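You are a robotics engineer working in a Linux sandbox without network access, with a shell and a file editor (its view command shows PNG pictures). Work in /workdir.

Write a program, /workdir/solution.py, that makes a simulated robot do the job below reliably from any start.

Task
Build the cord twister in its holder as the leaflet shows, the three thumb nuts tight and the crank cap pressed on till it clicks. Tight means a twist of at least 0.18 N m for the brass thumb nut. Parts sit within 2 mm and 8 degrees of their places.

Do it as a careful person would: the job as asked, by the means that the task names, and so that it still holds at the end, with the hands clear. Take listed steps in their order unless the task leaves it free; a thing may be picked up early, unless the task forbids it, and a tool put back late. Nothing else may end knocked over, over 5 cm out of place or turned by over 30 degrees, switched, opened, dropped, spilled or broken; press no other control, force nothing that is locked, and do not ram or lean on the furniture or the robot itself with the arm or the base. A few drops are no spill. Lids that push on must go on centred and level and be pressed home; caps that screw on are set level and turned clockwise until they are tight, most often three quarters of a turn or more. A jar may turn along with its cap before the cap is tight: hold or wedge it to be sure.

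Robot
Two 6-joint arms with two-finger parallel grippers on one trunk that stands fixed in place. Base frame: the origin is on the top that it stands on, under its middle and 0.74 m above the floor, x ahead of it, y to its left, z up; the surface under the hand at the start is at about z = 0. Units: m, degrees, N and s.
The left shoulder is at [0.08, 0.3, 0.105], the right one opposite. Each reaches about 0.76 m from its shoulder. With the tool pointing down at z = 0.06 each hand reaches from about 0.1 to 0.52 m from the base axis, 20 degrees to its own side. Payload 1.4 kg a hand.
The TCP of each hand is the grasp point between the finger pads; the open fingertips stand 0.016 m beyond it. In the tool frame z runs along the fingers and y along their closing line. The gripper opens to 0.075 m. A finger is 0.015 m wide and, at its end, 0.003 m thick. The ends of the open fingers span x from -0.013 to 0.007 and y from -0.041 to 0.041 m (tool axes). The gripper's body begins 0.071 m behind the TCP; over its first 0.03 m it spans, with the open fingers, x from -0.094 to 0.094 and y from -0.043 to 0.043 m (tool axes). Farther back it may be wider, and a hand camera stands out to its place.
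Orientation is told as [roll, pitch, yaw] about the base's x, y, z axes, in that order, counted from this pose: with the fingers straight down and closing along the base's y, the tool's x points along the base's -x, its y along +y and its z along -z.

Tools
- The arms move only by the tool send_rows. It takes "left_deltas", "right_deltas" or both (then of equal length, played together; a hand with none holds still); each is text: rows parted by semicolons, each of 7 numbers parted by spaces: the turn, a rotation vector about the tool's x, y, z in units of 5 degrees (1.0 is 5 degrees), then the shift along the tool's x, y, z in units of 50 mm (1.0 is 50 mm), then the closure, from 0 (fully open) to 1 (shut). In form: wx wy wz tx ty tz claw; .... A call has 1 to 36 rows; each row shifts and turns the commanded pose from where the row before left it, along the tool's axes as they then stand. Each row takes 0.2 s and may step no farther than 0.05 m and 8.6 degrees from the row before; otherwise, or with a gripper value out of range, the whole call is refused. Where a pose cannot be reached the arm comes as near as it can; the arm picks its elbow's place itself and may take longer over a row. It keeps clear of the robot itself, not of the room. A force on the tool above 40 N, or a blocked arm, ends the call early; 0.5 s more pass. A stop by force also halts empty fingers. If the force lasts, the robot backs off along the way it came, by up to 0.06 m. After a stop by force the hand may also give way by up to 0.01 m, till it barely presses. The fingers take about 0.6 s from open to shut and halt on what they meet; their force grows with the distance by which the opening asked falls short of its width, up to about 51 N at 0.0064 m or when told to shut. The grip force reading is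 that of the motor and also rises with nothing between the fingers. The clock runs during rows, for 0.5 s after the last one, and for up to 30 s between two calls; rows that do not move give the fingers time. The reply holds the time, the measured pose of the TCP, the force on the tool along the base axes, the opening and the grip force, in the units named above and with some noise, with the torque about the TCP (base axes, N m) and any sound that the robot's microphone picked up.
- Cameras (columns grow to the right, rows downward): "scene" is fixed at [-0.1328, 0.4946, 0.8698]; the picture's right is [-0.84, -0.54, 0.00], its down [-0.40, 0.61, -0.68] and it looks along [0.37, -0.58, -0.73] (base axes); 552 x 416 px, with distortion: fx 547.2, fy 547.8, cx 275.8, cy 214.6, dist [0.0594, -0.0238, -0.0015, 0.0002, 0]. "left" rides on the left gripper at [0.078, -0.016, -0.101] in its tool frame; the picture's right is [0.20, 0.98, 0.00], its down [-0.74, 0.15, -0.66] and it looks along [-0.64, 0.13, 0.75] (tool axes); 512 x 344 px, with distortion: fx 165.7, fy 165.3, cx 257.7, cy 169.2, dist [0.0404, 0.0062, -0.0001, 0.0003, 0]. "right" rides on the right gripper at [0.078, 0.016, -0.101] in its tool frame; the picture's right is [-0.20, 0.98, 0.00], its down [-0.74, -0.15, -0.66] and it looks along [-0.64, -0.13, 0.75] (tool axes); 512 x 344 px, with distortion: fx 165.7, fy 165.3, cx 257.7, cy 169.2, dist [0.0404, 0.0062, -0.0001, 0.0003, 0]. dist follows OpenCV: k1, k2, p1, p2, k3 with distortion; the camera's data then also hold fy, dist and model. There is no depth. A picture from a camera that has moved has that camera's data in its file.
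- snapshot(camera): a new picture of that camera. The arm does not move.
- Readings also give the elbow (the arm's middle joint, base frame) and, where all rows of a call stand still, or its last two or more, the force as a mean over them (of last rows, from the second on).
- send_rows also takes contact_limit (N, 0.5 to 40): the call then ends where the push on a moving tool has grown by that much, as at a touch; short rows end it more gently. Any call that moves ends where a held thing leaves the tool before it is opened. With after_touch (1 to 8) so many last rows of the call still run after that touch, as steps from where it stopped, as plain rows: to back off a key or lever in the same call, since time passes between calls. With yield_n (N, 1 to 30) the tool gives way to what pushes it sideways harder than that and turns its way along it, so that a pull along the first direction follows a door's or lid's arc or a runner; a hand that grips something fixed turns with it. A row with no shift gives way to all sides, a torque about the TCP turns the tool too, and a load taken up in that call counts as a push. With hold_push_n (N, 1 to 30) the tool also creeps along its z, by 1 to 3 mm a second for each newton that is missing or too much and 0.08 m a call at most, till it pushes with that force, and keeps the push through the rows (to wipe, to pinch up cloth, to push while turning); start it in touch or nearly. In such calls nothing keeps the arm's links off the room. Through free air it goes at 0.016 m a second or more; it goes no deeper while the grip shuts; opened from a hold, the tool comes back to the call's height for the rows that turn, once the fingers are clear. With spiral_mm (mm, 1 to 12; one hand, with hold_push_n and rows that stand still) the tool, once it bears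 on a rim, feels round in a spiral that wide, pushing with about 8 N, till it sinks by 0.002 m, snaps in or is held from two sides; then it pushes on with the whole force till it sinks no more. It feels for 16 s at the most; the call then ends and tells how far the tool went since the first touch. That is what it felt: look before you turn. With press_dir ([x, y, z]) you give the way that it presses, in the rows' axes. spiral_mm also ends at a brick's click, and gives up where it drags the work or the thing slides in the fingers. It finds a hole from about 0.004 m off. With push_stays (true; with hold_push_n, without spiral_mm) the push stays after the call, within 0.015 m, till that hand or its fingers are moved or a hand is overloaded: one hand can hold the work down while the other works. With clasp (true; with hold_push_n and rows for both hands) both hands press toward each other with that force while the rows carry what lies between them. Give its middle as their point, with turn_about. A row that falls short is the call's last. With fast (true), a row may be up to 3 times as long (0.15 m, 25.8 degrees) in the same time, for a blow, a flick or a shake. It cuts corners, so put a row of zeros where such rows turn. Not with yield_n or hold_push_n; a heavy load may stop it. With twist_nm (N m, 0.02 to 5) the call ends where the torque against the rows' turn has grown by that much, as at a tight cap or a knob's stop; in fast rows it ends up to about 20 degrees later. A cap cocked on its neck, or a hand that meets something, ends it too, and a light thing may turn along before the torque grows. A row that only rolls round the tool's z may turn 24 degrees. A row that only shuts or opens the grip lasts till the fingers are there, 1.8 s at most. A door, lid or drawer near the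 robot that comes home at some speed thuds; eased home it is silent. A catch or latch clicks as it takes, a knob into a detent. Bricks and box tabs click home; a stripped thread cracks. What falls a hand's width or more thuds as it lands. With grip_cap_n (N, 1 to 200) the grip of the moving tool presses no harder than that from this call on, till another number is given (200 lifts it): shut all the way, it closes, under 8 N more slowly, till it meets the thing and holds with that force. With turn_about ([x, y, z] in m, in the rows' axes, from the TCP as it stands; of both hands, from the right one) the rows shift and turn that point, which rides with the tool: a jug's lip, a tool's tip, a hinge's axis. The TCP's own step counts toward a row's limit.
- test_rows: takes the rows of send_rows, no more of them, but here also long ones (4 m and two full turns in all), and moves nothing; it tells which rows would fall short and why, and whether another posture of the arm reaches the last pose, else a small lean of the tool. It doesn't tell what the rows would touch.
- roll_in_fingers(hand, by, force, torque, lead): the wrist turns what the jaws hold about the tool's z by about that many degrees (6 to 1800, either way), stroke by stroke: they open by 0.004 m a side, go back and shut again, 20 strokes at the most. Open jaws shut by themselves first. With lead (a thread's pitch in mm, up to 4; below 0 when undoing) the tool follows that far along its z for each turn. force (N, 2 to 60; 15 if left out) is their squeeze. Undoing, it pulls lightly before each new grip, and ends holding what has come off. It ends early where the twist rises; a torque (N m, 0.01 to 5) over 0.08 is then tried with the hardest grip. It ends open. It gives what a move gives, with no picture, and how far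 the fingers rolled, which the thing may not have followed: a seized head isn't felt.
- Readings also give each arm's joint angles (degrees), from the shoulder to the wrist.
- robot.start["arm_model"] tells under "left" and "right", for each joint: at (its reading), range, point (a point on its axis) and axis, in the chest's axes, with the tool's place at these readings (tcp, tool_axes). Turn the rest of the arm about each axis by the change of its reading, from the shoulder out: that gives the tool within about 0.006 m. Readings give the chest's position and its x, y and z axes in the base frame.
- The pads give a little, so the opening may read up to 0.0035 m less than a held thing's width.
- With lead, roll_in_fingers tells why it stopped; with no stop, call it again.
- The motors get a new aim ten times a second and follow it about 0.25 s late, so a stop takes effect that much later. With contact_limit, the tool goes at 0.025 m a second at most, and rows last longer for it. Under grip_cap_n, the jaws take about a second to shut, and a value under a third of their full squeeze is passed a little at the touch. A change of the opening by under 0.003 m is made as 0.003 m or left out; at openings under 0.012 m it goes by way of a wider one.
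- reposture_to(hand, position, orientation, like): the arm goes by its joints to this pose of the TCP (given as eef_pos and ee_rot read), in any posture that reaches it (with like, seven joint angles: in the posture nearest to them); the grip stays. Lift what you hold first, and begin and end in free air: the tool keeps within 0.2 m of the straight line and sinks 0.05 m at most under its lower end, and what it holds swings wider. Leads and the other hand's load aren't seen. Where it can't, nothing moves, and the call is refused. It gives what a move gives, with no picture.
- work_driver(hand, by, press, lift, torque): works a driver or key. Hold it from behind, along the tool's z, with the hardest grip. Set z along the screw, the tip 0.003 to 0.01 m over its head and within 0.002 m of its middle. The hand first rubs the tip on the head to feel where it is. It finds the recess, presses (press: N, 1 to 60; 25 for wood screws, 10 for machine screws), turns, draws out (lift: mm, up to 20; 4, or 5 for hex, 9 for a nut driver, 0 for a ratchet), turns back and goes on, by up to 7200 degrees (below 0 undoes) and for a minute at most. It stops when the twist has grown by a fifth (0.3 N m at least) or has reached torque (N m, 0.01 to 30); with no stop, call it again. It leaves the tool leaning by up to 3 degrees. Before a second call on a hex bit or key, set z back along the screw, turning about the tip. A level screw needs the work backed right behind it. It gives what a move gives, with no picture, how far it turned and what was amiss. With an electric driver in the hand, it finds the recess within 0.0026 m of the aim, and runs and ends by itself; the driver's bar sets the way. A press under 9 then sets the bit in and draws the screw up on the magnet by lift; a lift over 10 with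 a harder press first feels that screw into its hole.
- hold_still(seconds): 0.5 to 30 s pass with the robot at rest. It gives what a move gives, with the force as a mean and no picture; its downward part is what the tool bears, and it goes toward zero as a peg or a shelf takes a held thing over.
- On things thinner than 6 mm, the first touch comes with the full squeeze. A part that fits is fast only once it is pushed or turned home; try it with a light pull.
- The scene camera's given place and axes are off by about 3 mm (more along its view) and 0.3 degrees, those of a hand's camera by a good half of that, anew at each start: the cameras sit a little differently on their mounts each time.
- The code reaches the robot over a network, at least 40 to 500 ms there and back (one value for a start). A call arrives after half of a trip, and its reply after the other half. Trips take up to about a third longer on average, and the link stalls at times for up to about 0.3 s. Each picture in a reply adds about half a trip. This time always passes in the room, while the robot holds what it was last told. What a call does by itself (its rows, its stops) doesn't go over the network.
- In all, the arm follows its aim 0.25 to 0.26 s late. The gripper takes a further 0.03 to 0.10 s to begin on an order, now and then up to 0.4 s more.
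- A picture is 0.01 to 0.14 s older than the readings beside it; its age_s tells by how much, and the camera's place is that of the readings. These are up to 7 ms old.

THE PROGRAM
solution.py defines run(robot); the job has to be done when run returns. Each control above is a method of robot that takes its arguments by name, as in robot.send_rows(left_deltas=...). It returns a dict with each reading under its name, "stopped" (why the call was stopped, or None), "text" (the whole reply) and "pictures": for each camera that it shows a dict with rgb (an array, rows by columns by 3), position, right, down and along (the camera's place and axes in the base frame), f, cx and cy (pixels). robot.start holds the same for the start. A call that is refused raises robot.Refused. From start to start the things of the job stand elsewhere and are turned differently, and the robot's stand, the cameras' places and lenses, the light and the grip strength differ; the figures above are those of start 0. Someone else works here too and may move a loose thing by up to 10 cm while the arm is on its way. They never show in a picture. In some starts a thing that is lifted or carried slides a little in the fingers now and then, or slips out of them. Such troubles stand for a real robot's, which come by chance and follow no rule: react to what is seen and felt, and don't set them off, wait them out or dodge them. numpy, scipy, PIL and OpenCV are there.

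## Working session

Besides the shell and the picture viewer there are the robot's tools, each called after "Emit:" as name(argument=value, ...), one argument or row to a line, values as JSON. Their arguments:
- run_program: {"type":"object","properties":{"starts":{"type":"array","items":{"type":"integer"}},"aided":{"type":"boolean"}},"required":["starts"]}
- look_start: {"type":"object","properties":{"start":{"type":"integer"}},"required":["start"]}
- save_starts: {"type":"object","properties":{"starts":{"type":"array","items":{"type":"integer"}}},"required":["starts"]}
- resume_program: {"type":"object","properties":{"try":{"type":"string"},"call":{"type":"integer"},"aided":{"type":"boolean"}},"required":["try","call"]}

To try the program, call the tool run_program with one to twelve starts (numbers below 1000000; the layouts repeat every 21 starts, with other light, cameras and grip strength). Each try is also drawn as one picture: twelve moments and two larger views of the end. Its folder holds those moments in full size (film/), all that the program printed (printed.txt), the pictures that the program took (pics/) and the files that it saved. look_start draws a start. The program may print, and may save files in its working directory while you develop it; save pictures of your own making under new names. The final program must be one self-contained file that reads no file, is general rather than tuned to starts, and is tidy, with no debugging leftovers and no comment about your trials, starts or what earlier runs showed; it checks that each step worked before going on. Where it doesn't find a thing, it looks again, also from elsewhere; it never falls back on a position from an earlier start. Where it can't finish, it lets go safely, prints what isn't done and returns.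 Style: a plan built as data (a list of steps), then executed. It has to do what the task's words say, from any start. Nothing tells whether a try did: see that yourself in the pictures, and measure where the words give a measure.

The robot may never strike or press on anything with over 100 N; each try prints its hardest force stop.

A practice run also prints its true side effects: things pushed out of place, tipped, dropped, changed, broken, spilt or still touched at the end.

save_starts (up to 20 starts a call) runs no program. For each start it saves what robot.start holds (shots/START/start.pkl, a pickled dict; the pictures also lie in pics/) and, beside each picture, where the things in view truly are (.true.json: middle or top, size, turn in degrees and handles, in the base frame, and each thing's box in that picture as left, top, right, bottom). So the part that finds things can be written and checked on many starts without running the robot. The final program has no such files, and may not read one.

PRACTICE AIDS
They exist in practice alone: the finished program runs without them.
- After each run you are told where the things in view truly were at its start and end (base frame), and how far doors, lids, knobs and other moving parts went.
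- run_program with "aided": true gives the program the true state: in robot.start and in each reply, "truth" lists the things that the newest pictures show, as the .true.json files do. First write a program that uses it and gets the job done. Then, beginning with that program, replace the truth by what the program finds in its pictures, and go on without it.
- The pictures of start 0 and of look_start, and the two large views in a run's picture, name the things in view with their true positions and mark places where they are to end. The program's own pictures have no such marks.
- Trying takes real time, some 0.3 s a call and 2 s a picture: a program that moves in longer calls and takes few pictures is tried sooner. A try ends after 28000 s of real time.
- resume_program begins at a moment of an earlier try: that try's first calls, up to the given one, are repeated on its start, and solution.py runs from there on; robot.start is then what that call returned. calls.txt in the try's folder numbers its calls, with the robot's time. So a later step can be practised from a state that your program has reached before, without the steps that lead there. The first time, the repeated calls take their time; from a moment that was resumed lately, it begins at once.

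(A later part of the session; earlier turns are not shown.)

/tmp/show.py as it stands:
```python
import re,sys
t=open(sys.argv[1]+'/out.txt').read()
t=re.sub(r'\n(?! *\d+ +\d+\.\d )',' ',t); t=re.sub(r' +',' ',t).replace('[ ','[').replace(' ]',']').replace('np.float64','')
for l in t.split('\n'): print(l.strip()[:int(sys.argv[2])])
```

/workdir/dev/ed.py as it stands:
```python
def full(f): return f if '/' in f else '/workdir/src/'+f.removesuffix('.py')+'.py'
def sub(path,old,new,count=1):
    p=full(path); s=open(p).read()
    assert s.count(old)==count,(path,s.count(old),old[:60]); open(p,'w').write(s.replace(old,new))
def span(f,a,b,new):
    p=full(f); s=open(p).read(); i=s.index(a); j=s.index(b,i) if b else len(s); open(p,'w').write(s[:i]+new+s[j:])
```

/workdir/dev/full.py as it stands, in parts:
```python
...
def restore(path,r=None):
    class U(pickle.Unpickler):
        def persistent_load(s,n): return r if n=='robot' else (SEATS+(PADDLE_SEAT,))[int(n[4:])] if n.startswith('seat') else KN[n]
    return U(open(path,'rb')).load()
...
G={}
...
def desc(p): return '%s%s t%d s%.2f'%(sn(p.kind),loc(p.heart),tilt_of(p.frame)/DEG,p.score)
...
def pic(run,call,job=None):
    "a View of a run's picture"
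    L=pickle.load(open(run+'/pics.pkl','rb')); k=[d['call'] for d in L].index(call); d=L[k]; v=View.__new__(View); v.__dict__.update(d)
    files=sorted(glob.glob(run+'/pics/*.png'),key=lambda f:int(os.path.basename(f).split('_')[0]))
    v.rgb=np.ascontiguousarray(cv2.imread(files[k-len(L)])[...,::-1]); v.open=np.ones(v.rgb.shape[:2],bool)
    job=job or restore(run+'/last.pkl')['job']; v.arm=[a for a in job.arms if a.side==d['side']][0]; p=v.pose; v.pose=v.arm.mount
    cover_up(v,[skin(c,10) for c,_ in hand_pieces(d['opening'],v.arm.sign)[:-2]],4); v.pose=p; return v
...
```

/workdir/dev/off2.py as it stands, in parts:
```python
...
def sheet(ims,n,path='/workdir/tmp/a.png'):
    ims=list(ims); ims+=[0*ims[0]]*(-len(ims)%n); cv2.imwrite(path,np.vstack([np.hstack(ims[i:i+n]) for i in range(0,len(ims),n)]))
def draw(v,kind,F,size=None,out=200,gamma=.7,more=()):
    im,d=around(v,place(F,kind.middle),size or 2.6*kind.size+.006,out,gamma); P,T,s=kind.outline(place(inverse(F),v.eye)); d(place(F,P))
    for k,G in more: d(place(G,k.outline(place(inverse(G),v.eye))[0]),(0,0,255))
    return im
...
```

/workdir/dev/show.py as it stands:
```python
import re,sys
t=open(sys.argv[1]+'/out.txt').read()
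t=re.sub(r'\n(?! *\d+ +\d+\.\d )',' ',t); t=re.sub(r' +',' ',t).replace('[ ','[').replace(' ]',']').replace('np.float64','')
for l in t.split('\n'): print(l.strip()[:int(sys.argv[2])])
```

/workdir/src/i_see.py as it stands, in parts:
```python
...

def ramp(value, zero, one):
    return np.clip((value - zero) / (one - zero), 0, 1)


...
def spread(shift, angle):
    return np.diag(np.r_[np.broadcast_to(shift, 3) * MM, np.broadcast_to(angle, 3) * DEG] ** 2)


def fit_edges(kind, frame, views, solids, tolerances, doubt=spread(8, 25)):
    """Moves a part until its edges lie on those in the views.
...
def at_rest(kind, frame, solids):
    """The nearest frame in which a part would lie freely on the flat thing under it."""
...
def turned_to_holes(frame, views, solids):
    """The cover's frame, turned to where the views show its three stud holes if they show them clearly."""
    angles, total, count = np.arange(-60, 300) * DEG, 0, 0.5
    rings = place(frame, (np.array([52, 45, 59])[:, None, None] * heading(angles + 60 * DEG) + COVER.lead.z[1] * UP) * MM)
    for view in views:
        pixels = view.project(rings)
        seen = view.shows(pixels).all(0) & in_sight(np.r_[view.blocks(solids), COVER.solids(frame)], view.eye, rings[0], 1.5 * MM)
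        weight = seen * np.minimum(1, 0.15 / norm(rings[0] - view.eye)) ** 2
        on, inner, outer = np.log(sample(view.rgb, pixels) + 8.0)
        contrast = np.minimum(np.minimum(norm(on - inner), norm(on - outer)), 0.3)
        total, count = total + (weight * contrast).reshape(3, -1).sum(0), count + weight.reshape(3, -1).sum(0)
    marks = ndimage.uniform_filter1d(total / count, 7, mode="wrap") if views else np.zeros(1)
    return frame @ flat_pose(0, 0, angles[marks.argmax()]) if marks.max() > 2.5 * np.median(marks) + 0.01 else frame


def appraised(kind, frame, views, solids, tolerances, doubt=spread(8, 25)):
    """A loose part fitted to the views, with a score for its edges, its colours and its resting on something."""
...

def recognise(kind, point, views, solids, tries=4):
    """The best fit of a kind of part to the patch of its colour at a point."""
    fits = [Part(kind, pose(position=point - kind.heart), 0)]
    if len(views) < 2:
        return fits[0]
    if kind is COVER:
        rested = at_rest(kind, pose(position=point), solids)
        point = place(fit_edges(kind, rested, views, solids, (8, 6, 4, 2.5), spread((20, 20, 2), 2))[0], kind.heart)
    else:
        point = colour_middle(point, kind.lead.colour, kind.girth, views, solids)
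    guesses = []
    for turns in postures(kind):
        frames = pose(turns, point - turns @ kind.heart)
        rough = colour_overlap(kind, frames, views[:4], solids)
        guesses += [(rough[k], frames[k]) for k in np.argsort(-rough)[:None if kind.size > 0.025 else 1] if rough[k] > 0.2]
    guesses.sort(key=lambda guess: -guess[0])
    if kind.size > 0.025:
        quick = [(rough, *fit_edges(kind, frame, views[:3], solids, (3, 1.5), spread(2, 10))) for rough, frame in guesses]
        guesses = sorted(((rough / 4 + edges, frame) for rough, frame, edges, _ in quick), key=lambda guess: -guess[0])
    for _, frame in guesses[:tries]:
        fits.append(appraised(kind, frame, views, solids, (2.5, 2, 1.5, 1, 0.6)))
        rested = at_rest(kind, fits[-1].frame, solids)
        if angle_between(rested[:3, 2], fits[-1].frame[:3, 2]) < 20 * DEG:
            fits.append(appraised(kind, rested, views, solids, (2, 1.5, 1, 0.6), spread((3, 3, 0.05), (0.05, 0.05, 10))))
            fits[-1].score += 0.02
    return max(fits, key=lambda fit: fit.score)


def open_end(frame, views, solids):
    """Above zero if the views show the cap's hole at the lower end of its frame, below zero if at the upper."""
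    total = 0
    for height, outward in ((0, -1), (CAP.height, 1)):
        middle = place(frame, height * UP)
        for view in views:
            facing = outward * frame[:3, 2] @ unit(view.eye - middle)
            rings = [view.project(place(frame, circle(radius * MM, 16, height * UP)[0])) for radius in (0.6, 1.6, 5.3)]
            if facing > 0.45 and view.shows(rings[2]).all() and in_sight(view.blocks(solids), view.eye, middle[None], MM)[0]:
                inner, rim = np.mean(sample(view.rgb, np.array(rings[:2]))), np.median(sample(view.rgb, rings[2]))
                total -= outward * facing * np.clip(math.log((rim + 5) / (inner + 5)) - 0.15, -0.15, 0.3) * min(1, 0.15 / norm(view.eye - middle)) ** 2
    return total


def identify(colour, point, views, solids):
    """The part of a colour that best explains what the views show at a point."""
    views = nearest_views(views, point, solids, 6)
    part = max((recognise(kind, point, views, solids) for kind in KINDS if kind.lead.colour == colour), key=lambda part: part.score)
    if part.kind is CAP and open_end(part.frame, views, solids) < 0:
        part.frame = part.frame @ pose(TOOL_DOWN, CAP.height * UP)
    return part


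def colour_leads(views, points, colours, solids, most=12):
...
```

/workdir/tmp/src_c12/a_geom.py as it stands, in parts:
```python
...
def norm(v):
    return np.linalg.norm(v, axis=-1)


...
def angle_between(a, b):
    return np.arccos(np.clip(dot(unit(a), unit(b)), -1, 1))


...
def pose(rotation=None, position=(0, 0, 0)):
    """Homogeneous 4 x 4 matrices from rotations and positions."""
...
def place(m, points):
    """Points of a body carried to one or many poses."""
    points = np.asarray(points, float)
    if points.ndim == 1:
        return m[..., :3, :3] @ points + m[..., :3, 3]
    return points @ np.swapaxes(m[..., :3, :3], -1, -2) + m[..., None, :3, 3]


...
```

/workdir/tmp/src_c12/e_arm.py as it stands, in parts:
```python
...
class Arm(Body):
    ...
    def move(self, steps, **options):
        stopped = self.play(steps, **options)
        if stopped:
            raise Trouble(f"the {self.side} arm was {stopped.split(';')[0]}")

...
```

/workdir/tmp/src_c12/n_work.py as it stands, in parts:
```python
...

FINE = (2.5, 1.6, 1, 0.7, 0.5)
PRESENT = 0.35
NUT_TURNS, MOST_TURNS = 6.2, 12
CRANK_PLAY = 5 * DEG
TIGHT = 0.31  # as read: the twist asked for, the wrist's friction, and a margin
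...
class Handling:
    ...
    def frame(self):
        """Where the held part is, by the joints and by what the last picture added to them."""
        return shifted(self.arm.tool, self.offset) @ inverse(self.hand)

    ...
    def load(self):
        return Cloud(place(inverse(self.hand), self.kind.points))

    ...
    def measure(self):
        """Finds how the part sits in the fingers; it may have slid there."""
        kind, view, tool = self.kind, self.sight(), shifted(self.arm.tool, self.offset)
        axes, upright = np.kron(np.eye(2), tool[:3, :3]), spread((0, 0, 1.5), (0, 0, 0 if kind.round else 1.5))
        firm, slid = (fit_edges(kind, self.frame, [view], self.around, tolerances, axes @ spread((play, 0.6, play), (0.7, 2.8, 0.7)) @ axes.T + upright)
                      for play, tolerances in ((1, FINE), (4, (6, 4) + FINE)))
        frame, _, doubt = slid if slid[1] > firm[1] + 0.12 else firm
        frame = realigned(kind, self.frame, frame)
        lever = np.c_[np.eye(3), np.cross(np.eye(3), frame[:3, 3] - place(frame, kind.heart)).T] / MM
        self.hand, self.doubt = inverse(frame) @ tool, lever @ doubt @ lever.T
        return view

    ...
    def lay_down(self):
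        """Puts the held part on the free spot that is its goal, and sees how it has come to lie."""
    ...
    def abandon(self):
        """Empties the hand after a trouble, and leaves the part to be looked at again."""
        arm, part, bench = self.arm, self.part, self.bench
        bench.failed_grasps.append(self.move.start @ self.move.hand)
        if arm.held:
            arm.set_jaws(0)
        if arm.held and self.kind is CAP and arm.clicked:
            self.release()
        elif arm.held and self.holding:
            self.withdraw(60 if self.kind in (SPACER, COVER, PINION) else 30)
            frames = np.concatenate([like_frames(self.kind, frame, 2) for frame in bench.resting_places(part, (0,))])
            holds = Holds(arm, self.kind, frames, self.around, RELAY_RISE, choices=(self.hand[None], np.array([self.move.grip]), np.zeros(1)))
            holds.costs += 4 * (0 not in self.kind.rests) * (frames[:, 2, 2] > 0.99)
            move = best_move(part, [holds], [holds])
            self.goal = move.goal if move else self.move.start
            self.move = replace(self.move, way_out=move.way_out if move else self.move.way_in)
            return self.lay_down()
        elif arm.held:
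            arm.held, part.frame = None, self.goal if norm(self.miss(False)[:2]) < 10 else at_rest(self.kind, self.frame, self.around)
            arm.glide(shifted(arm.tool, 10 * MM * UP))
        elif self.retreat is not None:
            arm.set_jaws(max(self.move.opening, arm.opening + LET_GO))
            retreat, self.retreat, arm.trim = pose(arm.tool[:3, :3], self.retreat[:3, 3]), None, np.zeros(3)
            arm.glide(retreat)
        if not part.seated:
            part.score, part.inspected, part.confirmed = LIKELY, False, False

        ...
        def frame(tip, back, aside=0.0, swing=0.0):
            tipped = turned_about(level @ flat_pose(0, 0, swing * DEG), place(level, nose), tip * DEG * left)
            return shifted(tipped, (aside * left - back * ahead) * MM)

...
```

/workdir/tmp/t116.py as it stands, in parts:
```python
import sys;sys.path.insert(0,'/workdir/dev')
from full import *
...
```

```bash
cd /workdir; export OMP_NUM_THREADS=1 OPENBLAS_NUM_THREADS=1; cat > tmp/e3.py <<'E'
import sys;sys.path.insert(0,'/workdir/dev')
from ed import *
sub('i_see','''        part.frame = part.frame @ pose(TOOL_DOWN, CAP.height * UP)
    return part''','''        part.frame = part.frame @ pose(TOOL_DOWN, CAP.height * UP)
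    if part.kind is COVER and part.score:
        part = appraised(COVER, turned_to_holes(part.frame, views, solids), views, solids, FINE, spread(1, 1))
    return part''')
sub('i_see',''', 7, mode="wrap") if views else np.zeros(1)''',''', 7, mode="wrap")''')
sub('i_see','''def ramp(value, zero, one):''','''FINE = (2.5, 1.6, 1, 0.7, 0.5)


def ramp(value, zero, one):''')
sub('n_work','''FINE = (2.5, 1.6, 1, 0.7, 0.5)
''','')
sub('n_work','''        firm, slid = (fit_edges(kind, self.frame, [view]''','''        start = turned_to_holes(self.frame, [view], self.around) if kind is COVER else self.frame
        firm, slid = (fit_edges(kind, start, [view]''')
E
python tmp/e3.py; python dev/show.py runs/047_start121 200 | awk '$1>=690 && $1<=1080' | grep -vE "open_end|regrip|HOME" | cut -c1-170 | head -130
```

```text
691 1318.2 miss [-0.9 2.2 16.1] T[0. 0.1 -0.4] t1
693 1319.6 miss [0.4 0.9 13.9] T[0.4 -0.2 0.4] t1
695 1322.5 miss [-0.4 -0.8 1.9] T[-0.1 0.1 -0.6] t1
698 1325.9 miss [-0.5 -0.8 -0.3] T[-0.2 0.1 -0.8] t0
702 1329.8 confirm ov0.87 T[0.1 1. -0.5] t0
702 1329.8 STEP s18 thumb nut 2 on its stud cpu211
702 1329.8 PLAN nut[150 -15 8] t0 s0.77 right c-0.5 g26 o40 [-0. -0. 23.] leans 0 0 to [26 -45 98] t0 direct 0s
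713 1342.4 grasp ov0.77 open24.6 f58 [3.1 -1.4 -0.1]
714 1344.4 ! send_rows {} stopped in row 5 (right hand): the held thing left the tool; the commanded pose is now the measured one ['stopped in row 5 (right hand): the hel
714 1344.4 TROUBLE thumb nut 2 on its stud: the right arm was stopped in row 5 (right hand): the held thing left the tool
720 1357.6 inspect nut[150 -15 8] t0 s0.47 -> nut[151 -15 8] t0 s0.81 T[1.7 -0.5 0.] t0 1s
720 1357.6 PLAN nut[151 -15 8] t0 s0.81 right c-0.5 g26 o40 [-0. -0. 23.] leans 0 0 to [26 -45 98] t0 direct 0s
728 1373.0 grasp ov0.76 open24.6 f58 [0.1 1. -0.1]
731 1377.7 measure [-0.6 0.4 0. 0.1 0.1 0.] sd [0.3 0.7 1.] off [-0.5 0.4 0.3] T[0.5 0.2 -0.1] t0 0s
733 1379.2 miss [-0.7 1.1 17.] T[0.3 -0.1 0.5] t0
735 1380.5 miss [-1.8 0.6 13.4] T[0.3 0.4 -0.1] t0
737 1383.3 miss [-1. -0.5 4.2] T[0.2 0.3 0.7] t1
740 1386.6 miss [-0. -0.1 -0.] T[0.2 0.8 -0.5] t1
744 1390.8 confirm ov0.83 T[1.1 0.8 -0.5] t0
744 1390.8 STEP s19 thumb nut 3 on its stud cpu215
744 1390.8 PLAN nut[-150 78 8] t0 s0.54 right c-0.5 g26 o40 [-0. -0. 23.] leans 0 0 to [-52 0 98] t0 direct 0s
753 1403.4 grasp ov0.72 open24.6 f58 [-0.9 0.2 -0.1]
756 1410.5 measure [1.2 0.2 0.1 -0. 4.3 -0.] sd [0.5 0.7 1.] off [-1.7 1. 0.9] T[1. -1.2 0.4] t179 0s
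758 1412.1 miss [0.1 0.2 16.] T[1.1 -0.9 -0.5] t176
760 1413.5 miss [0.1 0.3 15.2] T[1.1 -0.8 -0.3] t176
762 1416.3 miss [0.6 -1.5 3.2] T[0.7 -1.5 -0.3] t176
765 1419.5 miss [-0.4 -0.1 -1.5] T[-0.1 0.9 0.] t175
769 1423.7 confirm ov0.72 T[1. -0.1 5.5] t180
769 1423.7 TROUBLE thumb nut 3 on its stud: a brass thumb nut was not seen in its seat
775 1438.8 FILLED False ov0.51 0.21828635667422622 [0.5 -0.5 -0.7]
779 1448.0 inspect nut[-52 0 105] t0 s0.47 -> nut[-52 -1 98] t179 s0.72 T[1.1 -1.2 -0.1] t180 1s
779 1448.0 PLAN nut[-52 -1 98] t179 s0.72 right c3.0 g26 o40 [3. -0. 10.] leans 52 37 to [13 217 57] t90 relay 5s
787 1465.6 grasp ov0.84 open24.6 f58 [1.1 2.5 0.]
790 1473.1 measure [0.4 0.2 1. 0. -3.2 0.] sd [0.6 0.7 0.4] off [-0. -0. 0.] T[2.2 -2. 1.4] t91 0s
796 1480.0 laid nut[21 226 57] t91 s0.47 False T[4.3 2.4 -0.] t90
800 1490.6 inspect nut[21 226 57] t91 s0.47 -> nut[21 227 57] t89 s0.71 T[4.4 4. -0.1] t90 1s
800 1490.6 PLAN nut[21 227 57] t89 s0.71 right c0.8 g26 o40 [-8. -0. 17.] leans 22 67 to [-52 0 98] t0 direct 0s
809 1502.3 grasp ov0.91 open24.3 f58 [0.5 0.5 -0.1]
812 1509.4 measure [0.3 -0.3 -0.6 -0. -7.2 -0.] sd [0.8 0.3 1.] off [-1.5 -1.6 3.2] T[2.5 0.4 -4.3] t178 0s
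812 1509.4 TROUBLE thumb nut 3 on its stud: a brass thumb nut has slid too far in the fingers
816 1517.8 measure [-0.4 -0.1 -0.5 -0. -4.4 0.] sd [0.4 0.8 0.9] off [-0.6 -1.2 -0.7] T[3.5 4.5 -2.] t96 0s
822 1524.6 laid nut[-223 94 13] t89 s0.71 True T[5.4 6. -0.6] t90
828 1540.2 FILLED False ov0.00 0.02602255068446668 [0.4 0.5 0.4]
828 1540.2 PLAN nut[-223 94 13] t89 s0.71 right c0.8 g26 o40 [-8. -0. 17.] leans 21 67 to [-52 0 98] t0 direct 0s
837 1553.4 grasp ov0.80 open24.6 f58 [-0.1 -0.1 0.]
840 1560.8 measure [0.7 -0.5 -0.9 0. -6.3 0.] sd [0.8 0.3 1.] off [-1.9 -0.8 2.8] T[2.4 0.3 -4.] t178 0s
840 1560.8 TROUBLE thumb nut 3 on its stud: a brass thumb nut has slid too far in the fingers
844 1568.8 measure [-0.2 -0. -0.3 0. -5.1 0.] sd [0.5 0.8 0.9] off [-2.6 -0.9 -0.2] T[2.6 3.1 -1.6] t96 0s
850 1575.9 laid nut[-162 99 13] t88 s0.72 True T[5.2 4.8 -0.6] t90
856 1589.7 FILLED False ov0.00 0.02802052797204614 [-0.7 -0.2 -0.]
856 1589.7 PLAN nut[-162 99 13] t88 s0.72 right c0.7 g26 o40 [-8. -0. 17.] leans 21 67 to [-52 0 98] t0 direct 0s
862 1599.9 grasp ov0.79 open24.0 f58 [-1.6 0.1 -0.]
865 1607.5 measure [-0.1 -0.3 -0.6 0. -4.1 0.] sd [0.8 0.3 1.] off [-1.6 -1.7 3.] T[1.2 0.3 -3.7] t177 0s
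865 1607.5 TROUBLE thumb nut 3 on its stud: a brass thumb nut has slid too far in the fingers
869 1615.7 measure [-0.2 -0.1 -0.5 -0. -7.3 -0.1] sd [0.4 0.8 0.9] off [-0. -0. 0.] T[3.9 5. 1.] t92 0s
875 1623.0 laid nut[-213 237 13] t88 s0.73 True T[4.7 7.4 -0.5] t90
881 1635.4 FILLED False ov0.00 0.02061496306488635 [-0.1 -0.3 0.6]
881 1635.4 PLAN nut[-213 237 13] t88 s0.73 right c0.7 g26 o40 [-8. -0. 17.] leans 21 67 to [-52 0 98] t0 direct 0s
889 1646.4 grasp ov0.83 open24.0 f58 [0.6 -0.4 -0.1]
892 1653.0 measure [0.2 -0.5 -0.8 -0. -5.4 -0.] sd [0.8 0.3 1.] off [-1.6 -2.1 2.7] T[2. 0.2 -4.8] t177 0s
892 1653.0 TROUBLE thumb nut 3 on its stud: a brass thumb nut has slid too far in the fingers
896 1660.9 measure [0. -0.2 -0. -0. -5.4 -0.1] sd [0.5 0.7 0.9] off [-1.3 0.7 -0.4] T[4.8 6.1 -2.6] t94 0s
902 1668.1 laid nut[-200 117 13] t89 s0.72 True T[4.9 5.6 -0.6] t90
908 1682.4 FILLED False ov0.00 0.04349168653747607 [0.5 1.9 2.]
908 1682.4 PLAN nut[-200 117 13] t89 s0.72 right c0.7 g26 o40 [-8. -0. 17.] leans 21 67 to [-52 0 98] t0 direct 0s
917 1695.7 grasp ov0.82 open24.0 f58 [0.4 -0.4 -0.1]
919 1699.7 ! send_rows {} stopped in row 7 (right hand): the held thing left the tool; the commanded pose is now the measured one ['stopped in row 7 (right hand): the hel
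919 1699.7 TROUBLE thumb nut 3 on its stud: the right arm was stopped in row 7 (right hand): the held thing left the tool
927 1714.9 FILLED False ov0.00 0.01829388351192237 [-0.6 1.2 1.7]
931 1724.0 inspect nut[-120 62 23] t89 s0.47 -> None None 1s
939 1739.1 search 4 6s new [] missing ['nut']
945 1763.2 search 3 2s new [] missing ['nut']
951 1780.2 search 3 5s new [] missing ['nut']
957 1802.8 search 3 3s new [] missing ['nut']
964 1830.5 search 3 2s new [] missing ['nut']
970 1843.8 search 3 2s new [] missing ['nut']
978 1870.4 search 3 1s new [] missing ['nut']
984 1886.3 search 3 2s new [] missing ['nut']
990 1905.3 search 3 2s new [] missing ['nut']
996 1919.7 search 3 3s new [] missing ['nut']
1002 1933.2 search 3 2s new [] missing ['nut']
1008 1949.2 search 3 4s new [] missing ['nut']
1014 1966.8 search 3 3s new ['nut[-264 -20 13] t90 s0.72'] missing []
1014 1966.8 PLAN nut[-264 -20 13] t90 s0.72 right c2.2 g26 o34 [-8. -0. 17.] leans 26 67 to [-52 0 98] t0 direct 0s
1023 1982.4 grasp ov0.83 open24.6 f59 [3. 2.1 -0.3]
1025 1986.6 ! send_rows {} stopped in row 7 (right hand): the held thing left the tool; the commanded pose is now the measured one ['stopped in row 7 (right hand): the he
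1025 1986.6 TROUBLE thumb nut 3 on its stud: the right arm was stopped in row 7 (right hand): the held thing left the tool
1033 2003.6 FILLED False ov0.00 0.03963659380265351 [0.4 0.6 1.7]
1037 2012.0 inspect nut[-192 16 13] t90 s0.47 -> None None 1s
1045 2027.2 search 4 5s new ['nut[-229 2 6] t179 s0.64'] missing []
1045 2027.2 PLAN nut[-229 2 6] t179 s0.64 left c3.9 g26 o40 [-3. -0. 9.] leans 44 45 to [17 230 57] t90 relay 3s
1055 2051.5 grasp ov0.73 open24.6 f58 [-2.2 -3.5 0.]
1058 2059.3 measure [-0.6 0. 0.2 -0. 1.6 0.] sd [0.4 0.3 1.6] off [0. -0. -0.] T[0.9 -1.2 -2.] t90 0s
1064 2066.2 laid nut[21 223 57] t91 s0.47 False T[1.1 -0.6 -0.5] t90
1068 2074.7 inspect nut[21 223 57] t91 s0.47 -> nut[20 223 57] t90 s0.80 T[0.3 -0.2 -0.2] t90 1s
1068 2074.7 PLAN nut[20 223 57] t90 s0.80 right c2.5 g26 o34 [-8. -0. 19.] leans 33 59 to [-52 0 98] t0 direct 1s
1077 2091.8 grasp ov0.89 open24.6 f58 [3. 0.9 0.1]
1080 2098.7 measure [-0.5 0. -0.4 0. 1.2 0.] sd [0.6 0.2 0.9] off [-1.5 -1.5 2.2] T[1.2 -0.1 -0.2] t2 0s
```

```bash
cd /workdir; export OMP_NUM_THREADS=1 OPENBLAS_NUM_THREADS=1; python dev/show.py runs/047_start121 900 | grep -E "search|inspect" | head -12 | cut -c1-900; echo; for r in runs/047_* runs/045_*; do python dev/show.py $r 200 | grep -E " inspect " | grep -v None | sed "s|^|${r:5:3}_${r:14} |" | cut -c1-130; done | awk '{print $1,$2,$10,$11,$12,$13,$14,$15,$16,$17,$18,$19,$20}' | grep -E "nut|bush" | head -70
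```

```text
74 158.1 search 34 75s new ['cover[94 -195 14] t0 s0.79', 'nut[149 -15 8] t0 s0.77', 'drive[-142 231 21] t0 s0.75', 'spacer[157 27 14] t0 s0.85', 'pinion[70 264 18] t90 s0.61', 'pinion[-23 261 18] t89 s0.61', 'spacer[-153 -181 14] t179 s0.88', 'bush[115 81 9] t0 s0.70', 'bush[-166 325 9] t0 s0.65', 'bush[-200 -3 9] t0 s0.63', 'pinion[-208 290 14] t90 s0.68', 'nut[-152 77 8] t0 s0.55', 'nut[-183 38 8] t0 s0.61', 'spacer[-226 -39 14] t179 s0.74', 'crank[43 -317 26] t0 s0.57'] missing ['cap']
91 244.2 inspect cap[-50 -11 21] t99 s0.39 -> None None 7s
91 244.2 search 3 13s new [] missing ['cap']
110 281.0 search 4 6s new ['cap[-44 -5 16] t0 s0.66'] missing []
114 300.8 inspect cap[-44 -5 16] t0 s0.67 -> cap[-43 -4 16] t0 s0.68 T[-0.3 -1.3 -0.8] t0 1s
156 401.9 inspect bush[-199 -2 9] t0 s0.63 -> None None 1s
164 418.2 search 4 6s new ['bush[-258 54 9] t0 s0.49'] missing []
173 447.6 inspect bush[-258 54 9] t0 s0.49 -> bush[-259 55 9] t0 s0.65 T[2.8 1.1 0.2] t0 4s
262 587.0 inspect pinion[70 264 18] t90 s0.61 -> pinion[74 266 18] t89 s0.66 T[4.4 1.3 0.2] t90 3s
266 600.7 inspect pinion[-22 262 18] t89 s0.61 -> pinion[-21 263 18] t89 s0.72 T[2.3 1.6 0.2] t90 4s
298 657.8 inspect pinion[-225 71 16] t72 s0.47 -> pinion[-213 71 16] t72 s0.79 T[2.4 -0.1 0.8] t73 4s
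319 699.5 inspect pinion[-155 -65 15] t70 s0.47 -> pinion[-155 -65 16] t72 s0.74 T[2.9 1.2 0.8] t74 4s

047_107 77 -> nut[-41 -107 9] t18 s0.83 T[-0.5 -1.7 -1.2] t15 2s
047_108 82 -> bush[-145 30 8] t70 s0.57 T[0.3 -0.1 -0.1] t70 9s
047_108 90 -> bush[-222 169 9] t0 s0.61 T[-0.3 -0.2 0.2] t0 8s
047_108 649 -> nut[-127 -214 11] t43 s0.82 T[1. 0.1 -0.7] t45 1s
047_113 110 -> nut[99 53 11] t50 s0.74 T[0.1 0.9 -0.3] t49 1s
047_113 190 -> bush[-105 301 9] t0 s0.80 T[1.6 -0. 0.3] t0 2s
047_117 101 -> bush[-237 2 9] t0 s0.81 T[-1.8 -1. 0.3] t0 2s
047_120 691 -> nut[-236 -237 8] t0 s0.83 T[1.8 -0.5 0.] t0 2s
047_120 703 -> nut[-228 -203 8] t0 s0.78 T[0.2 0.1 0.] t0 2s
047_120 715 -> nut[-236 -182 8] t0 s0.70 T[1.3 0.1 0.] t0 1s
047_121 173 -> bush[-259 55 9] t0 s0.65 T[2.8 1.1 0.2] t0 4s
047_121 674 -> nut[-150 78 8] t0 s0.54 T[2.2 0.6 -0.] t180 5s
047_121 678 -> nut[-181 38 8] t0 s0.82 T[2.5 1.1 0.] t0 2s
047_121 720 -> nut[151 -15 8] t0 s0.81 T[1.7 -0.5 0.] t0 1s
047_121 779 -> nut[-52 -1 98] t179 s0.72 T[1.1 -1.2 -0.1] t180 1s
047_121 800 -> nut[21 227 57] t89 s0.71 T[4.4 4. -0.1] t90 1s
047_121 1068 -> nut[20 223 57] t90 s0.80 T[0.3 -0.2 -0.2] t90 1s
047_123 175 -> bush[-177 -50 9] t0 s0.78 T[-2.3 1.3 0.3] t0 1s
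047_124 205 -> bush[-175 253 9] t0 s0.81 T[2. 2.1 0.3] t0 1s
045_101 131 -> nut[-59 -107 14] t45 s0.82 T[-0.5 1.1 2.] t46 1s
045_88 96 -> nut[100 50 10] t22 s0.82 T[-0.8 -1.1 -0.1] t22 1s
045_88 610 -> nut[25 -46 105] t1 s0.57 T[0.4 -0.1 -0.6] t0 3s
045_89 124 -> nut[51 -93 13] t56 s0.69 T[-0.4 -0. 0.6] t54 4s
045_89 157 -> nut[50 -94 13] t55 s0.73 T[-1. -1.1 1.] t54 1s
045_89 198 -> bush[-267 67 9] t0 s0.81 T[-1. -0.3 0.3] t0 1s
045_90 131 -> bush[-63 92 10] t10 s0.80 T[-1.2 -1.4 0.1] t8 1s
045_93 514 -> nut[-76 -131 13] t50 s0.76 T[-0.8 -1.3 0.9] t51 1s
045_93 518 -> nut[-246 -127 8] t0 s0.86 T[-0.4 0.1 0.] t0 2s
045_94 79 -> nut[-103 -124 12] t41 s0.81 T[-0.1 -0.2 0.1] t43 1s
045_95 217 -> bush[-173 -164 9] t0 s0.82 T[-1.4 -2.4 0.3] t0 1s
045_97 248 -> bush[-153 103 9] t0 s0.79 T[1. -0.4 0.2] t0 1s
045_97 252 -> bush[-168 285 9] t0 s0.79 T[2.5 -1.1 0.3] t0 1s
045_97 719 -> nut[-161 214 8] t0 s0.81 T[2.6 -0.4 -0.] t0 2s
045_97 723 -> nut[-128 -265 12] t49 s0.80 T[-1.3 0.6 -0.] t50 2s
```

```bash
cd /workdir; export OMP_NUM_THREADS=1 OPENBLAS_NUM_THREADS=1; cat > tmp/t117.py <<'E'
import sys;sys.path.insert(0,'/workdir/dev')
from full import *
run='runs/047_start121'; job=restore(run+'/s17.pkl')['job']; G['job']=job
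L=[d['call'] for d in pickle.load(open(run+'/pics.pkl','rb'))]
ims=[]
for calls,at in (((668,670,672,674),(-150,78,8)),((798,800),(21,227,57))):
    V=[pic(run,c,job) for c in calls if c in L]; p=place(job.origin,np.array(at)*MM)
    solids=np.array(sum([q.solids for q in job.parts if norm(q.heart-p)>.01],job.room+job.supports))
    a=identify(BRASS,p,V,solids); print(len(V),desc(a))
    F=a.frame@pose(TOOL_DOWN,2*a.kind.heart); b=appraised(NUT,F,V,solids,(2.5,2,1.5,1,.6)); c=appraised(NUT,at_rest(NUT,b.frame,solids),V,solids,(2, 1.5, 1, 0.6), spread((3, 3, 0.05), (0.05, 0.05, 10))); print(' flipped',desc(b),desc(c))
    for v in V[:4]: ims+= [draw(v,NUT,a.frame,out=220),draw(v,NUT,c.frame,out=220)]
sheet(ims,4)
E
python tmp/t117.py
```

```text
4 nut[-150   78    8] t0 s0.54
 flipped nut[-150   78    7] t179 s0.66 nut[-150   78    6] t179 s0.65
2 nut[ 21 227  57] t89 s0.71
 flipped nut[ 20 224  58] t89 s0.80 nut[ 20 225  57] t89 s0.80
```

View /workdir/tmp/a.png

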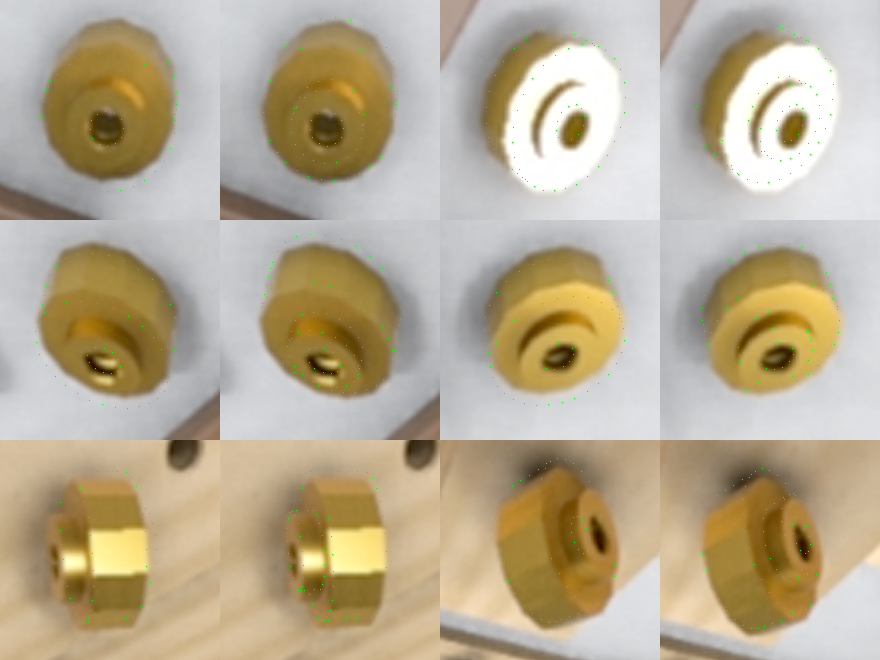

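```bash
cd /workdir; export OMP_NUM_THREADS=1 OPENBLAS_NUM_THREADS=1; cat > tmp/e4.py <<'E'
import sys;sys.path.insert(0,'/workdir/dev')
from ed import *
span('i_see','''    for _, frame in guesses[:tries]:''','''def open_end(''','''    for _, frame in guesses[:tries]:
        fits += settled(kind, frame, views, solids)
    best = max(fits, key=lambda fit: fit.score)
    if kind in (BUSH, NUT) and best.score > 0.3:
        fits += settled(kind, best.frame @ pose(TOOL_DOWN, 2 * kind.heart), views, solids)
    return max(fits, key=lambda fit: fit.score)


''')
sub('i_see','''def recognise(kind''','''def settled(kind, frame, views, solids):
    """Fits of a loose part from a first guess: a free one and, if that is near a position of rest, one in that position."""
    fits = [appraised(kind, frame, views, solids, (2.5, 2, 1.5, 1, 0.6))]
    rested = at_rest(kind, fits[0].frame, solids)
    if angle_between(rested[:3, 2], fits[0].frame[:3, 2]) < 20 * DEG:
        fits.append(appraised(kind, rested, views, solids, (2, 1.5, 1, 0.6), spread((3, 3, 0.05), (0.05, 0.05, 10))))
        fits[1].score += 0.02
    return fits


def recognise(kind''')
sub('n_work','''            self.move = replace(self.move, way_out=move.way_out if move else self.move.way_in)
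            return self.lay_down()
''','''            self.move = replace(self.move, way_out=move.way_out if move else self.move.way_in)
            self.lay_down()
''')
E
python tmp/e4.py; python tmp/t117.py; for r in 105 119 123 125; do echo == $r; python dev/show.py runs/047_start$r 200 | grep -B75 -m1 "did not find its seat" | grep -vE "open_end|HOME" | cut -c1-150 | awk '/PLAN/{b=""} {b=b"\n"$0} END{print b}' | head -48; done
```

```text
4 nut[-150   78    6] t179 s0.67
 flipped nut[-150   78    5] t0 s0.51 nut[-150   78    8] t0 s0.52
2 nut[ 20 225  57] t89 s0.82
 flipped nut[ 21 225  59] t85 s0.70 nut[ 21 227  57] t90 s0.69
== 105

968 1980.2 PLAN cap[-169 -254 7] t10 s0.74 right c0.2 g16 o30 [-3. -0. 21.] leans 8 14 to [0 0 122] t0 direct 0s
978 1995.0 grasp ov0.76 open18.0 f52 [-1.7 0.5 0.]
981 2002.4 measure [0.1 -0.2 -0.1 0. 0.1 0.] sd [0.5 0.6 1.6] off [1. 0.3 0.5] T[0.1 1.2 -0.5] t85 0s
983 2004.0 miss [-2.3 2.2 15.4] T[-0.3 2.2 -1.5] t85
985 2005.5 miss [0.3 1. 14.7] T[0.3 2. -1.2] t85
987 2008.3 miss [0.6 1. 9.5] T[-0.4 1.9 -1.3] t85
989 2011.8 miss [-0.1 0.4 9.5] T[-0. 1.4 -1.3] t85
991 2015.2 miss [-0. -0.9 9.6] T[-0.1 2.1 -1.3] t85
993 2018.6 miss [-0.3 -0.6 9.7] T[-0.3 1.4 -1.2] t85
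995 2022.0 miss [0.3 0. 9.5] T[0.3 2. -1.3] t85
997 2025.5 miss [-0.5 0.5 9.5] T[-0.5 1.4 -1.4] t85
999 2028.9 miss [0.5 1.5 9.3] T[-0.5 1.4 -1.5] t86
1001 2032.4 miss [-0.3 0. 9.3] T[-0.2 2. -1.5] t85
1003 2035.8 miss [0.2 -0.7 9.6] T[0.2 1.2 -1.2] t86
1005 2039.2 miss [1. -0.8 9.6] T[-0. 2.1 -1.2] t85
1007 2042.7 miss [0.7 -0.5 9.7] T[-0.3 1.4 -1.1] t85
1009 2046.1 miss [-1.2 -1. 9.] T[-0.2 2. -1.8] t86
1011 2049.6 miss [-0.5 -0.1 9.5] T[-0.5 1.8 -1.3] t85
1013 2053.0 miss [0.5 2. 9.5] T[-0.4 1.9 -1.4] t86
1015 2056.7 miss [1.1 0.9 9.6] T[0.2 1.8 -1.3] t86
1017 2060.1 miss [0.5 -1. 9.6] T[-0.5 2. -1.3] t86
1019 2063.6 miss [0.1 -1.4 9.5] T[0.1 1.6 -1.3] t86
1021 2067.0 miss [-1.8 -0.4 9.6] T[0.2 1.6 -1.3] t86
1023 2070.4 miss [-1.3 0.7 9.2] T[-0.2 1.7 -1.7] t86
1025 2073.9 miss [0.4 1.1 9.4] T[-0.6 2. -1.4] t86
1027 2077.4 miss [1.3 0.7 9.6] T[-0.6 1.6 -1.2] t86
1029 2080.9 miss [-0.7 -1.6 9.4] T[0.3 1.4 -1.5] t86
1031 2084.4 miss [0.1 -0.5 9.7] T[0.1 1.5 -1.1] t86
1033 2088.0 miss [-0.1 0.3 9.7] T[-0.1 2.2 -1.2] t86
1035 2091.5 miss [0.9 0.7 9.6] T[-0.1 1.6 -1.2] t86
1038 2095.8 measure [0. -0.2 -0.1 0. -0.1 0.] sd [0.5 0.5 1.5] off [0.9 -0.1 0.7] T[-0.4 2. -1.] t86 0s
1040 2097.7 miss [-2.4 3.7 16.2] T[-0.3 1.7 -0.6] t86
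1042 2099.2 miss [-1.6 1.3 13.8] T[-0.6 2.3 -1.1] t86
1044 2102.0 miss [0.7 1. 9.6] T[-0.3 1.9 -1.3] t86
1046 2105.5 miss [0.5 -0.3 9.6] T[-0.5 1.6 -1.3] t86
1048 2109.0 miss [0.5 -0.8 9.6] T[-0.5 2.1 -1.3] t86
1050 2112.4 miss [-0.4 -1.2 9.6] T[-0.4 1.8 -1.2] t86
1052 2115.9 miss [-0.9 0.2 9.4] T[0.2 2.1 -1.5] t86
1054 2119.3 miss [-0.4 0.7 9.5] T[-0.4 1.6 -1.3] t86
1056 2122.8 miss [-0.5 0.1 9.5] T[-0.5 2. -1.3] t86
1058 2126.2 miss [0.6 -0.2 9.7] T[-0.4 1.7 -1.2] t86
1060 2129.7 miss [0.2 -0.3 9.9] T[0.2 1.6 -0.9] t86
1062 2133.1 miss [-0.5 0.3 9.5] T[-0.4 2.3 -1.3] t86
1064 2136.5 miss [0.2 1.1 9.6] T[0.2 2. -1.3] t86
1066 2139.9 miss [0.6 -0.6 9.5] T[-0.3 2.3 -1.3] t86
1068 2143.4 miss [0.9 -0. 9.6] T[-0.1 1.9 -1.2] t86
1070 2146.8 miss [-0.7 -1.1 9.4] T[0.3 1.8 -1.5] t86
== 119

364 769.1 PLAN pinion[-182 183 15] t70 s0.81 right c0.5 g28 o42 [-32. -0. 37.] leans 18 52 to [-18 -31 32] t0 direct 0s
374 787.7 grasp ov0.88 open25.9 f55 [2.5 -1.2 -1.8]
377 794.9 measure [1. -0.1 0.3 0. 0.3 0.] sd [0.7 1.5 1.5] off [0.4 0.1 -0.5] T[0.1 2. -0.5] t6 0s
379 796.7 miss [0.4 0.6 44.4] T[0.4 2.7 0.2] t6
381 798.4 miss [-0.8 -0.3 40.8] T[0.2 1.8 -0.3] t6
383 801.5 miss [0.3 -0.6 35.5] T[0.2 2.5 0.4] t6
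385 805.4 miss [0.6 -0.6 35.6] T[0.6 2.6 0.5] t6
387 809.4 miss [1.2 0.1 35.6] T[0.1 2.3 0.5] t6
389 813.3 miss [-0.1 0.7 35.5] T[-0.1 2.8 0.4] t6
391 817.2 miss [-2. -0.7 35.5] T[0. 2.4 0.4] t6
393 821.1 miss [-0.6 -1.6 35.5] T[0.5 2.5 -0.6] t6
395 825.0 miss [1.2 0.7 35.6] T[0.2 2.7 0.4] t6
397 829.0 miss [0.4 1.5 35.5] T[0.3 2.6 0.4] t6
399 832.9 miss [-0.3 1.5 35.4] T[0.7 2.5 0.3] t6
401 836.8 miss [-0.9 -1.6 35.5] T[0.1 2.4 -0.6] t6
403 840.8 miss [-0.4 -1.9 35.5] T[0.6 2.1 -0.6] t6
405 844.9 miss [-0.3 1.8 35.4] T[0.8 1.9 0.2] t6
407 848.8 miss [0.7 2.2 35.5] T[0.7 2.3 0.3] t6
409 852.7 miss [-2. 1.3 35.4] T[0.1 2.4 0.3] t6
411 856.7 miss [-0.3 -2.4 35.6] T[0.8 2.6 -0.6] t6
413 860.9 miss [0.7 0.9 35.5] T[-0.2 2. 0.4] t6
415 864.8 miss [-0.1 1.9 35.4] T[-0. 2. 0.2] t6
417 868.8 miss [0.6 2.7 35.4] T[0.6 1.9 0.3] t6
419 872.8 miss [-1.8 1.2 35.4] T[0.1 2.3 0.3] t6
421 876.7 miss [-1. -0.4 35.7] T[0.1 2.7 0.5] t6
424 880.8 measure [0.1 -0.1 0. 0. 0. 0.] sd [0.7 1.5 1.5] off [0.3 0.1 -0.2] T[0.3 2.8 0.2] t7 0s
426 882.6 miss [-1.1 -1.7 42.7] T[0.1 2.5 -0.4] t7
428 884.4 miss [0.6 -1.4 41.5] T[-0.2 2.8 0.4] t7
430 887.5 miss [1.8 -1.4 35.6] T[-0.1 2.9 -0.5] t7
432 891.4 miss [2.1 -0.3 35.6] T[0. 2.9 -0.5] t7
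434 895.4 miss [0.7 0.4 35.7] T[0.7 2.5 0.6] t6
436 899.3 miss [-0.5 0.3 35.6] T[0.5 2.6 0.4] t7
438 903.2 miss [-1.5 -0.4 35.6] T[0.6 2.8 0.5] t6
440 907.3 miss [0.1 -1.1 35.6] T[0.1 2.1 -0.5] t6
442 911.4 miss [1.4 0.1 35.7] T[0.4 2.2 -0.5] t6
444 915.3 miss [0. 1.1 35.6] T[0. 2.3 0.4] t6
446 919.3 miss [0.9 2. 35.6] T[-0.2 2.3 0.4] t7
448 923.2 miss [-1.9 -0.6 35.6] T[0.3 2.5 -0.5] t7
450 927.1 miss [-0.9 -1.4 35.6] T[0.3 2.8 -0.5] t7
452 931.0 miss [0.6 1.1 35.6] T[-0.2 2.2 0.4] t6
454 934.9 miss [-1. 1.6 35.4] T[0.2 2.7 0.3] t6
456 938.8 miss [-0.4 -1.6 35.6] T[-0.2 2.6 0.4] t7
458 943.0 miss [1. 2.1 35.5] T[0. 2.3 0.4] t7
460 946.9 miss [0.5 2.6 35.5] T[0.6 2.7 0.3] t6
462 950.9 miss [-0.5 -2.2 35.6] T[0.7 2. -0.6] t6
464 955.2 miss [0.6 2.1 35.5] T[0.7 2.3 0.4] t6
466 959.1 miss [0.7 2.5 35.5] T[0.7 2.7 0.4] t7
== 123

317 742.4 PLAN pinion[-196 240 15] t73 s0.74 right c0.7 g28 o42 [-32. -0. 39.] leans 24 52 to [-18 -31 32] t0 direct 0s
326 759.1 grasp ov0.85 open25.7 f54 [-1.3 0.8 -3.1]
329 768.1 measure [0.1 -0.3 0.2 -0. 0.8 -0.] sd [0.7 1.5 1.5] off [1.2 -0.5 0.1] T[-0.8 2.7 1.1] t5 0s
331 770.0 miss [-0.5 -0.7 43.8] T[-0.4 2.2 0.6] t5
333 771.9 miss [1.4 -0.3 42.6] T[-0.6 2.5 0.4] t5
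335 775.2 miss [0.5 -0.3 36.4] T[-0.6 2.6 0.3] t5
337 779.3 miss [0.3 1. 36.5] T[-0.7 2.9 1.4] t5
339 783.5 miss [-1.9 -0.3 36.5] T[-0.7 2.6 0.4] t5
341 787.6 miss [0. -0.8 36.5] T[0.1 3.1 0.3] t5
343 791.7 miss [-0.2 -2.5 36.4] T[0.1 2.5 0.3] t5
345 795.7 miss [0.4 0.5 36.4] T[-0.5 2.4 1.2] t5
347 799.8 miss [1.5 0.9 36.5] T[-0.4 2.9 0.3] t5
349 803.9 miss [0.8 1.4 36.4] T[-0.1 2.4 1.2] t5
351 807.9 miss [-1.4 2.6 36.2] T[-0.2 2.6 1.1] t5
353 812.0 miss [-2.1 -0.4 36.4] T[0.2 2.7 0.3] t5
355 816.1 miss [-0.3 -2.1 36.4] T[-0.2 2.9 0.3] t5
357 820.3 miss [0.5 0.3 36.4] T[-0.3 2.3 0.3] t5
359 824.5 miss [-0. 1.3 36.3] T[0. 3.2 1.2] t5
361 828.5 miss [0.8 -0.2 36.4] T[-0.2 2.8 0.2] t5
363 832.5 miss [1.3 1.3 36.5] T[-0.6 2.4 1.4] t5
365 836.7 miss [0.8 -1.5 36.4] T[-0.2 2.6 0.3] t6
367 840.7 miss [0.9 0.9 36.5] T[0. 3. 0.3] t6
369 844.7 miss [0.5 1.1 36.4] T[-0.5 2.3 1.3] t6
371 848.9 miss [0.5 2.2 36.5] T[-0.4 2.3 1.3] t6
373 852.9 miss [-2.1 1.3 36.3] T[-0.2 2.5 1.2] t6
376 857.1 measure [0.1 -0.3 -0.3 0. 0.1 0.] sd [0.7 1.5 1.5] off [1.2 -0.7 0.] T[-0.4 2.6 0.6] t6 0s
378 859.0 miss [2.4 -2.3 44.7] T[-0.6 2.7 0.5] t6
380 861.0 miss [1.6 -0. 42.6] T[-0.4 2.9 1.4] t6
382 864.4 miss [0.4 -0. 36.6] T[-0.7 2. 0.4] t6
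384 868.4 miss [-1. -0.4 36.6] T[-0.9 2.6 0.4] t6
386 872.4 miss [0.3 1.3 36.6] T[-0.6 2.3 1.4] t6
388 876.5 miss [-1.5 0.3 36.6] T[-0.4 2.3 1.4] t6
390 880.5 miss [-1.2 -0.7 36.7] T[-0.2 2.2 1.6] t5
392 884.6 miss [0.3 -2.8 36.6] T[-0.6 2.3 0.4] t6
394 888.7 miss [2.4 -2.3 36.6] T[-0.6 2.7 0.4] t6
396 892.9 miss [0.4 -1.6 36.6] T[-0.6 2.5 0.5] t6
398 896.8 miss [-0.4 0.8 36.5] T[-0.2 2.8 1.4] t6
400 900.9 miss [1.5 1.2 36.7] T[-0.5 2.2 0.5] t6
402 905.0 miss [-0.6 0.7 36.6] T[-0.6 2.9 1.4] t6
404 909.2 miss [-1.5 -1.5 36.7] T[-0.4 2.6 0.5] t6
406 913.2 miss [0.7 -0.8 36.5] T[-0.2 2.3 0.4] t6
408 917.2 miss [0.2 1.9 36.5] T[-0.8 2. 1.4] t6
410 921.3 miss [-2.3 -1.8 36.6] T[-0.1 2.4 0.4] t6
412 925.4 miss [-0.7 -2.1 36.6] T[-0.6 2. 0.5] t6
414 929.5 miss [-1.1 1. 36.5] T[-0.9 2.1 1.4] t6
416 933.4 miss [1.4 1.7 36.7] T[-0.4 2.9 1.5] t6
418 937.5 miss [0.7 0.7 36.6] T[-0.3 2.9 0.5] t6
== 125

284 611.0 PLAN pinion[-166 111 16] t73 s0.71 left c2.2 g28 o42 [29. -0. 41.] leans 28 45 to [36 0 32] t0 direct 0s
293 625.8 grasp ov0.85 open26.7 f50 [-0.7 2. -1.2]
296 631.9 measure [-1.7 1.2 4.1 -0.9 -4.9 0.9] sd [0.8 0.2 0.3] off [0.4 1.5 0.3] T[2.9 0.5 -0.9] t3 0s
298 633.5 miss [-0.4 -1.1 45.1] T[3.5 -0.1 -1.1] t7
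300 634.8 miss [-0.5 -1.2 41.6] T[2.4 -0.2 -0.6] t7
302 637.5 miss [-0.3 0. 34.8] T[2.7 -0. -0.4] t7
304 641.0 miss [1.4 -0.4 34.6] T[2.4 0.6 -0.5] t7
306 644.5 miss [1.2 -0.1 34.7] T[2.1 0. -0.5] t7
308 648.0 miss [0.6 0.9 34.7] T[2.5 -0.1 -0.4] t7
310 651.5 miss [-0.1 1.4 34.8] T[2.9 -0.6 -1.3] t7
312 655.0 miss [0.1 0.6 34.8] T[3. -0.4 -0.4] t7
314 658.6 miss [-0.1 0.5 34.8] T[2.9 -0.6 -0.4] t7
316 662.1 miss [-1. 0.1 34.7] T[2.9 0.1 -0.4] t7
318 665.8 miss [-0.1 -0.3 34.7] T[2.9 -0.3 -0.4] t7
320 669.3 miss [0.6 -1.1 34.7] T[2.6 -0. -0.4] t7
322 672.9 miss [1.3 -0.1 34.6] T[2.3 -0. -0.6] t7
324 676.4 miss [1.7 0.9 34.6] T[2.6 0. -0.6] t7
326 679.9 miss [3.2 1.3 34.4] T[3.1 0.5 -0.8] t7
328 683.4 miss [2.2 1.7 34.5] T[3. -0.1 -0.6] t7
330 686.9 miss [-0.8 0.8 34.8] T[2.1 -0.2 -0.4] t7
332 690.5 miss [-1.6 0. 34.8] T[2.3 0. -0.4] t7
334 694.5 miss [0.6 -1.3 34.7] T[2.6 -0.2 -0.4] t8
336 698.0 miss [0.9 -0.9 34.7] T[2.9 0.2 -0.5] t7
338 701.5 miss [1.8 -1.4 34.7] T[2.7 -0.2 -0.5] t7
340 705.0 miss [3.4 -0.1 34.3] T[3.3 0.1 -0.8] t7
343 709.0 measure [0.8 0.1 -0. -0.2 -0.1 0.2] sd [0.9 0.2 0.3] off [1.3 2.3 -0.1] T[2.3 0.2 -1.4] t8 0s
345 710.5 miss [-0.7 1.2 49.2] T[2.2 0.2 -0.9] t8
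347 712.0 miss [0.1 -0.4 44.4] T[2.1 -0.2 -1.7] t8
349 714.7 miss [-1.4 0.4 34.3] T[1.7 0.4 -0.9] t8
351 718.2 miss [-0.1 -1.3 34.3] T[1.9 -0.2 -0.9] t8
353 721.8 miss [-0.2 -1.2 34.3] T[1.8 -0.1 -0.9] t8
355 725.4 miss [-0.1 -0.9 34.3] T[1.9 0.2 -0.9] t8
357 729.0 miss [0.4 -0.4 34.2] T[2.4 -0.3 -0.9] t8
359 732.5 miss [0.9 -0.2 34.1] T[1.8 -0. -1.] t8
361 736.0 miss [1.9 1.2 34.] T[1.8 0.3 -1.2] t8
363 739.5 miss [1.6 0.3 34.] T[1.6 0.4 -1.1] t8
365 743.1 miss [1.2 1. 34.1] T[2.2 0.2 -1.1] t8
367 746.6 miss [0.8 1.3 34.2] T[1.7 -0.5 -0.9] t8
369 750.3 miss [1.5 0.7 34.] T[2.5 -0.2 -1.2] t8
371 753.8 miss [2.3 -0.8 34.] T[2.3 0.4 -1.2] t8
373 757.4 miss [1.2 0.9 34.1] T[2.1 -0. -1.1] t8
375 760.9 miss [0.2 1.9 34.1] T[2.2 -0.1 -1.] t8
377 764.4 miss [0.1 0.5 34.2] T[2. -0.4 -0.9] t8
379 768.1 miss [1.6 -1.4 34.1] T[2.7 0.7 -1.1] t8
381 771.6 miss [1.7 -1.4 34.1] T[2.6 -0.2 -1.1] t8
383 775.1 miss [2.3 -0.2 34.] T[2.2 -0.1 -1.2] t8
385 778.6 miss [2.2 -0.2 34.] T[2.2 -0.2 -1.2] t8
```

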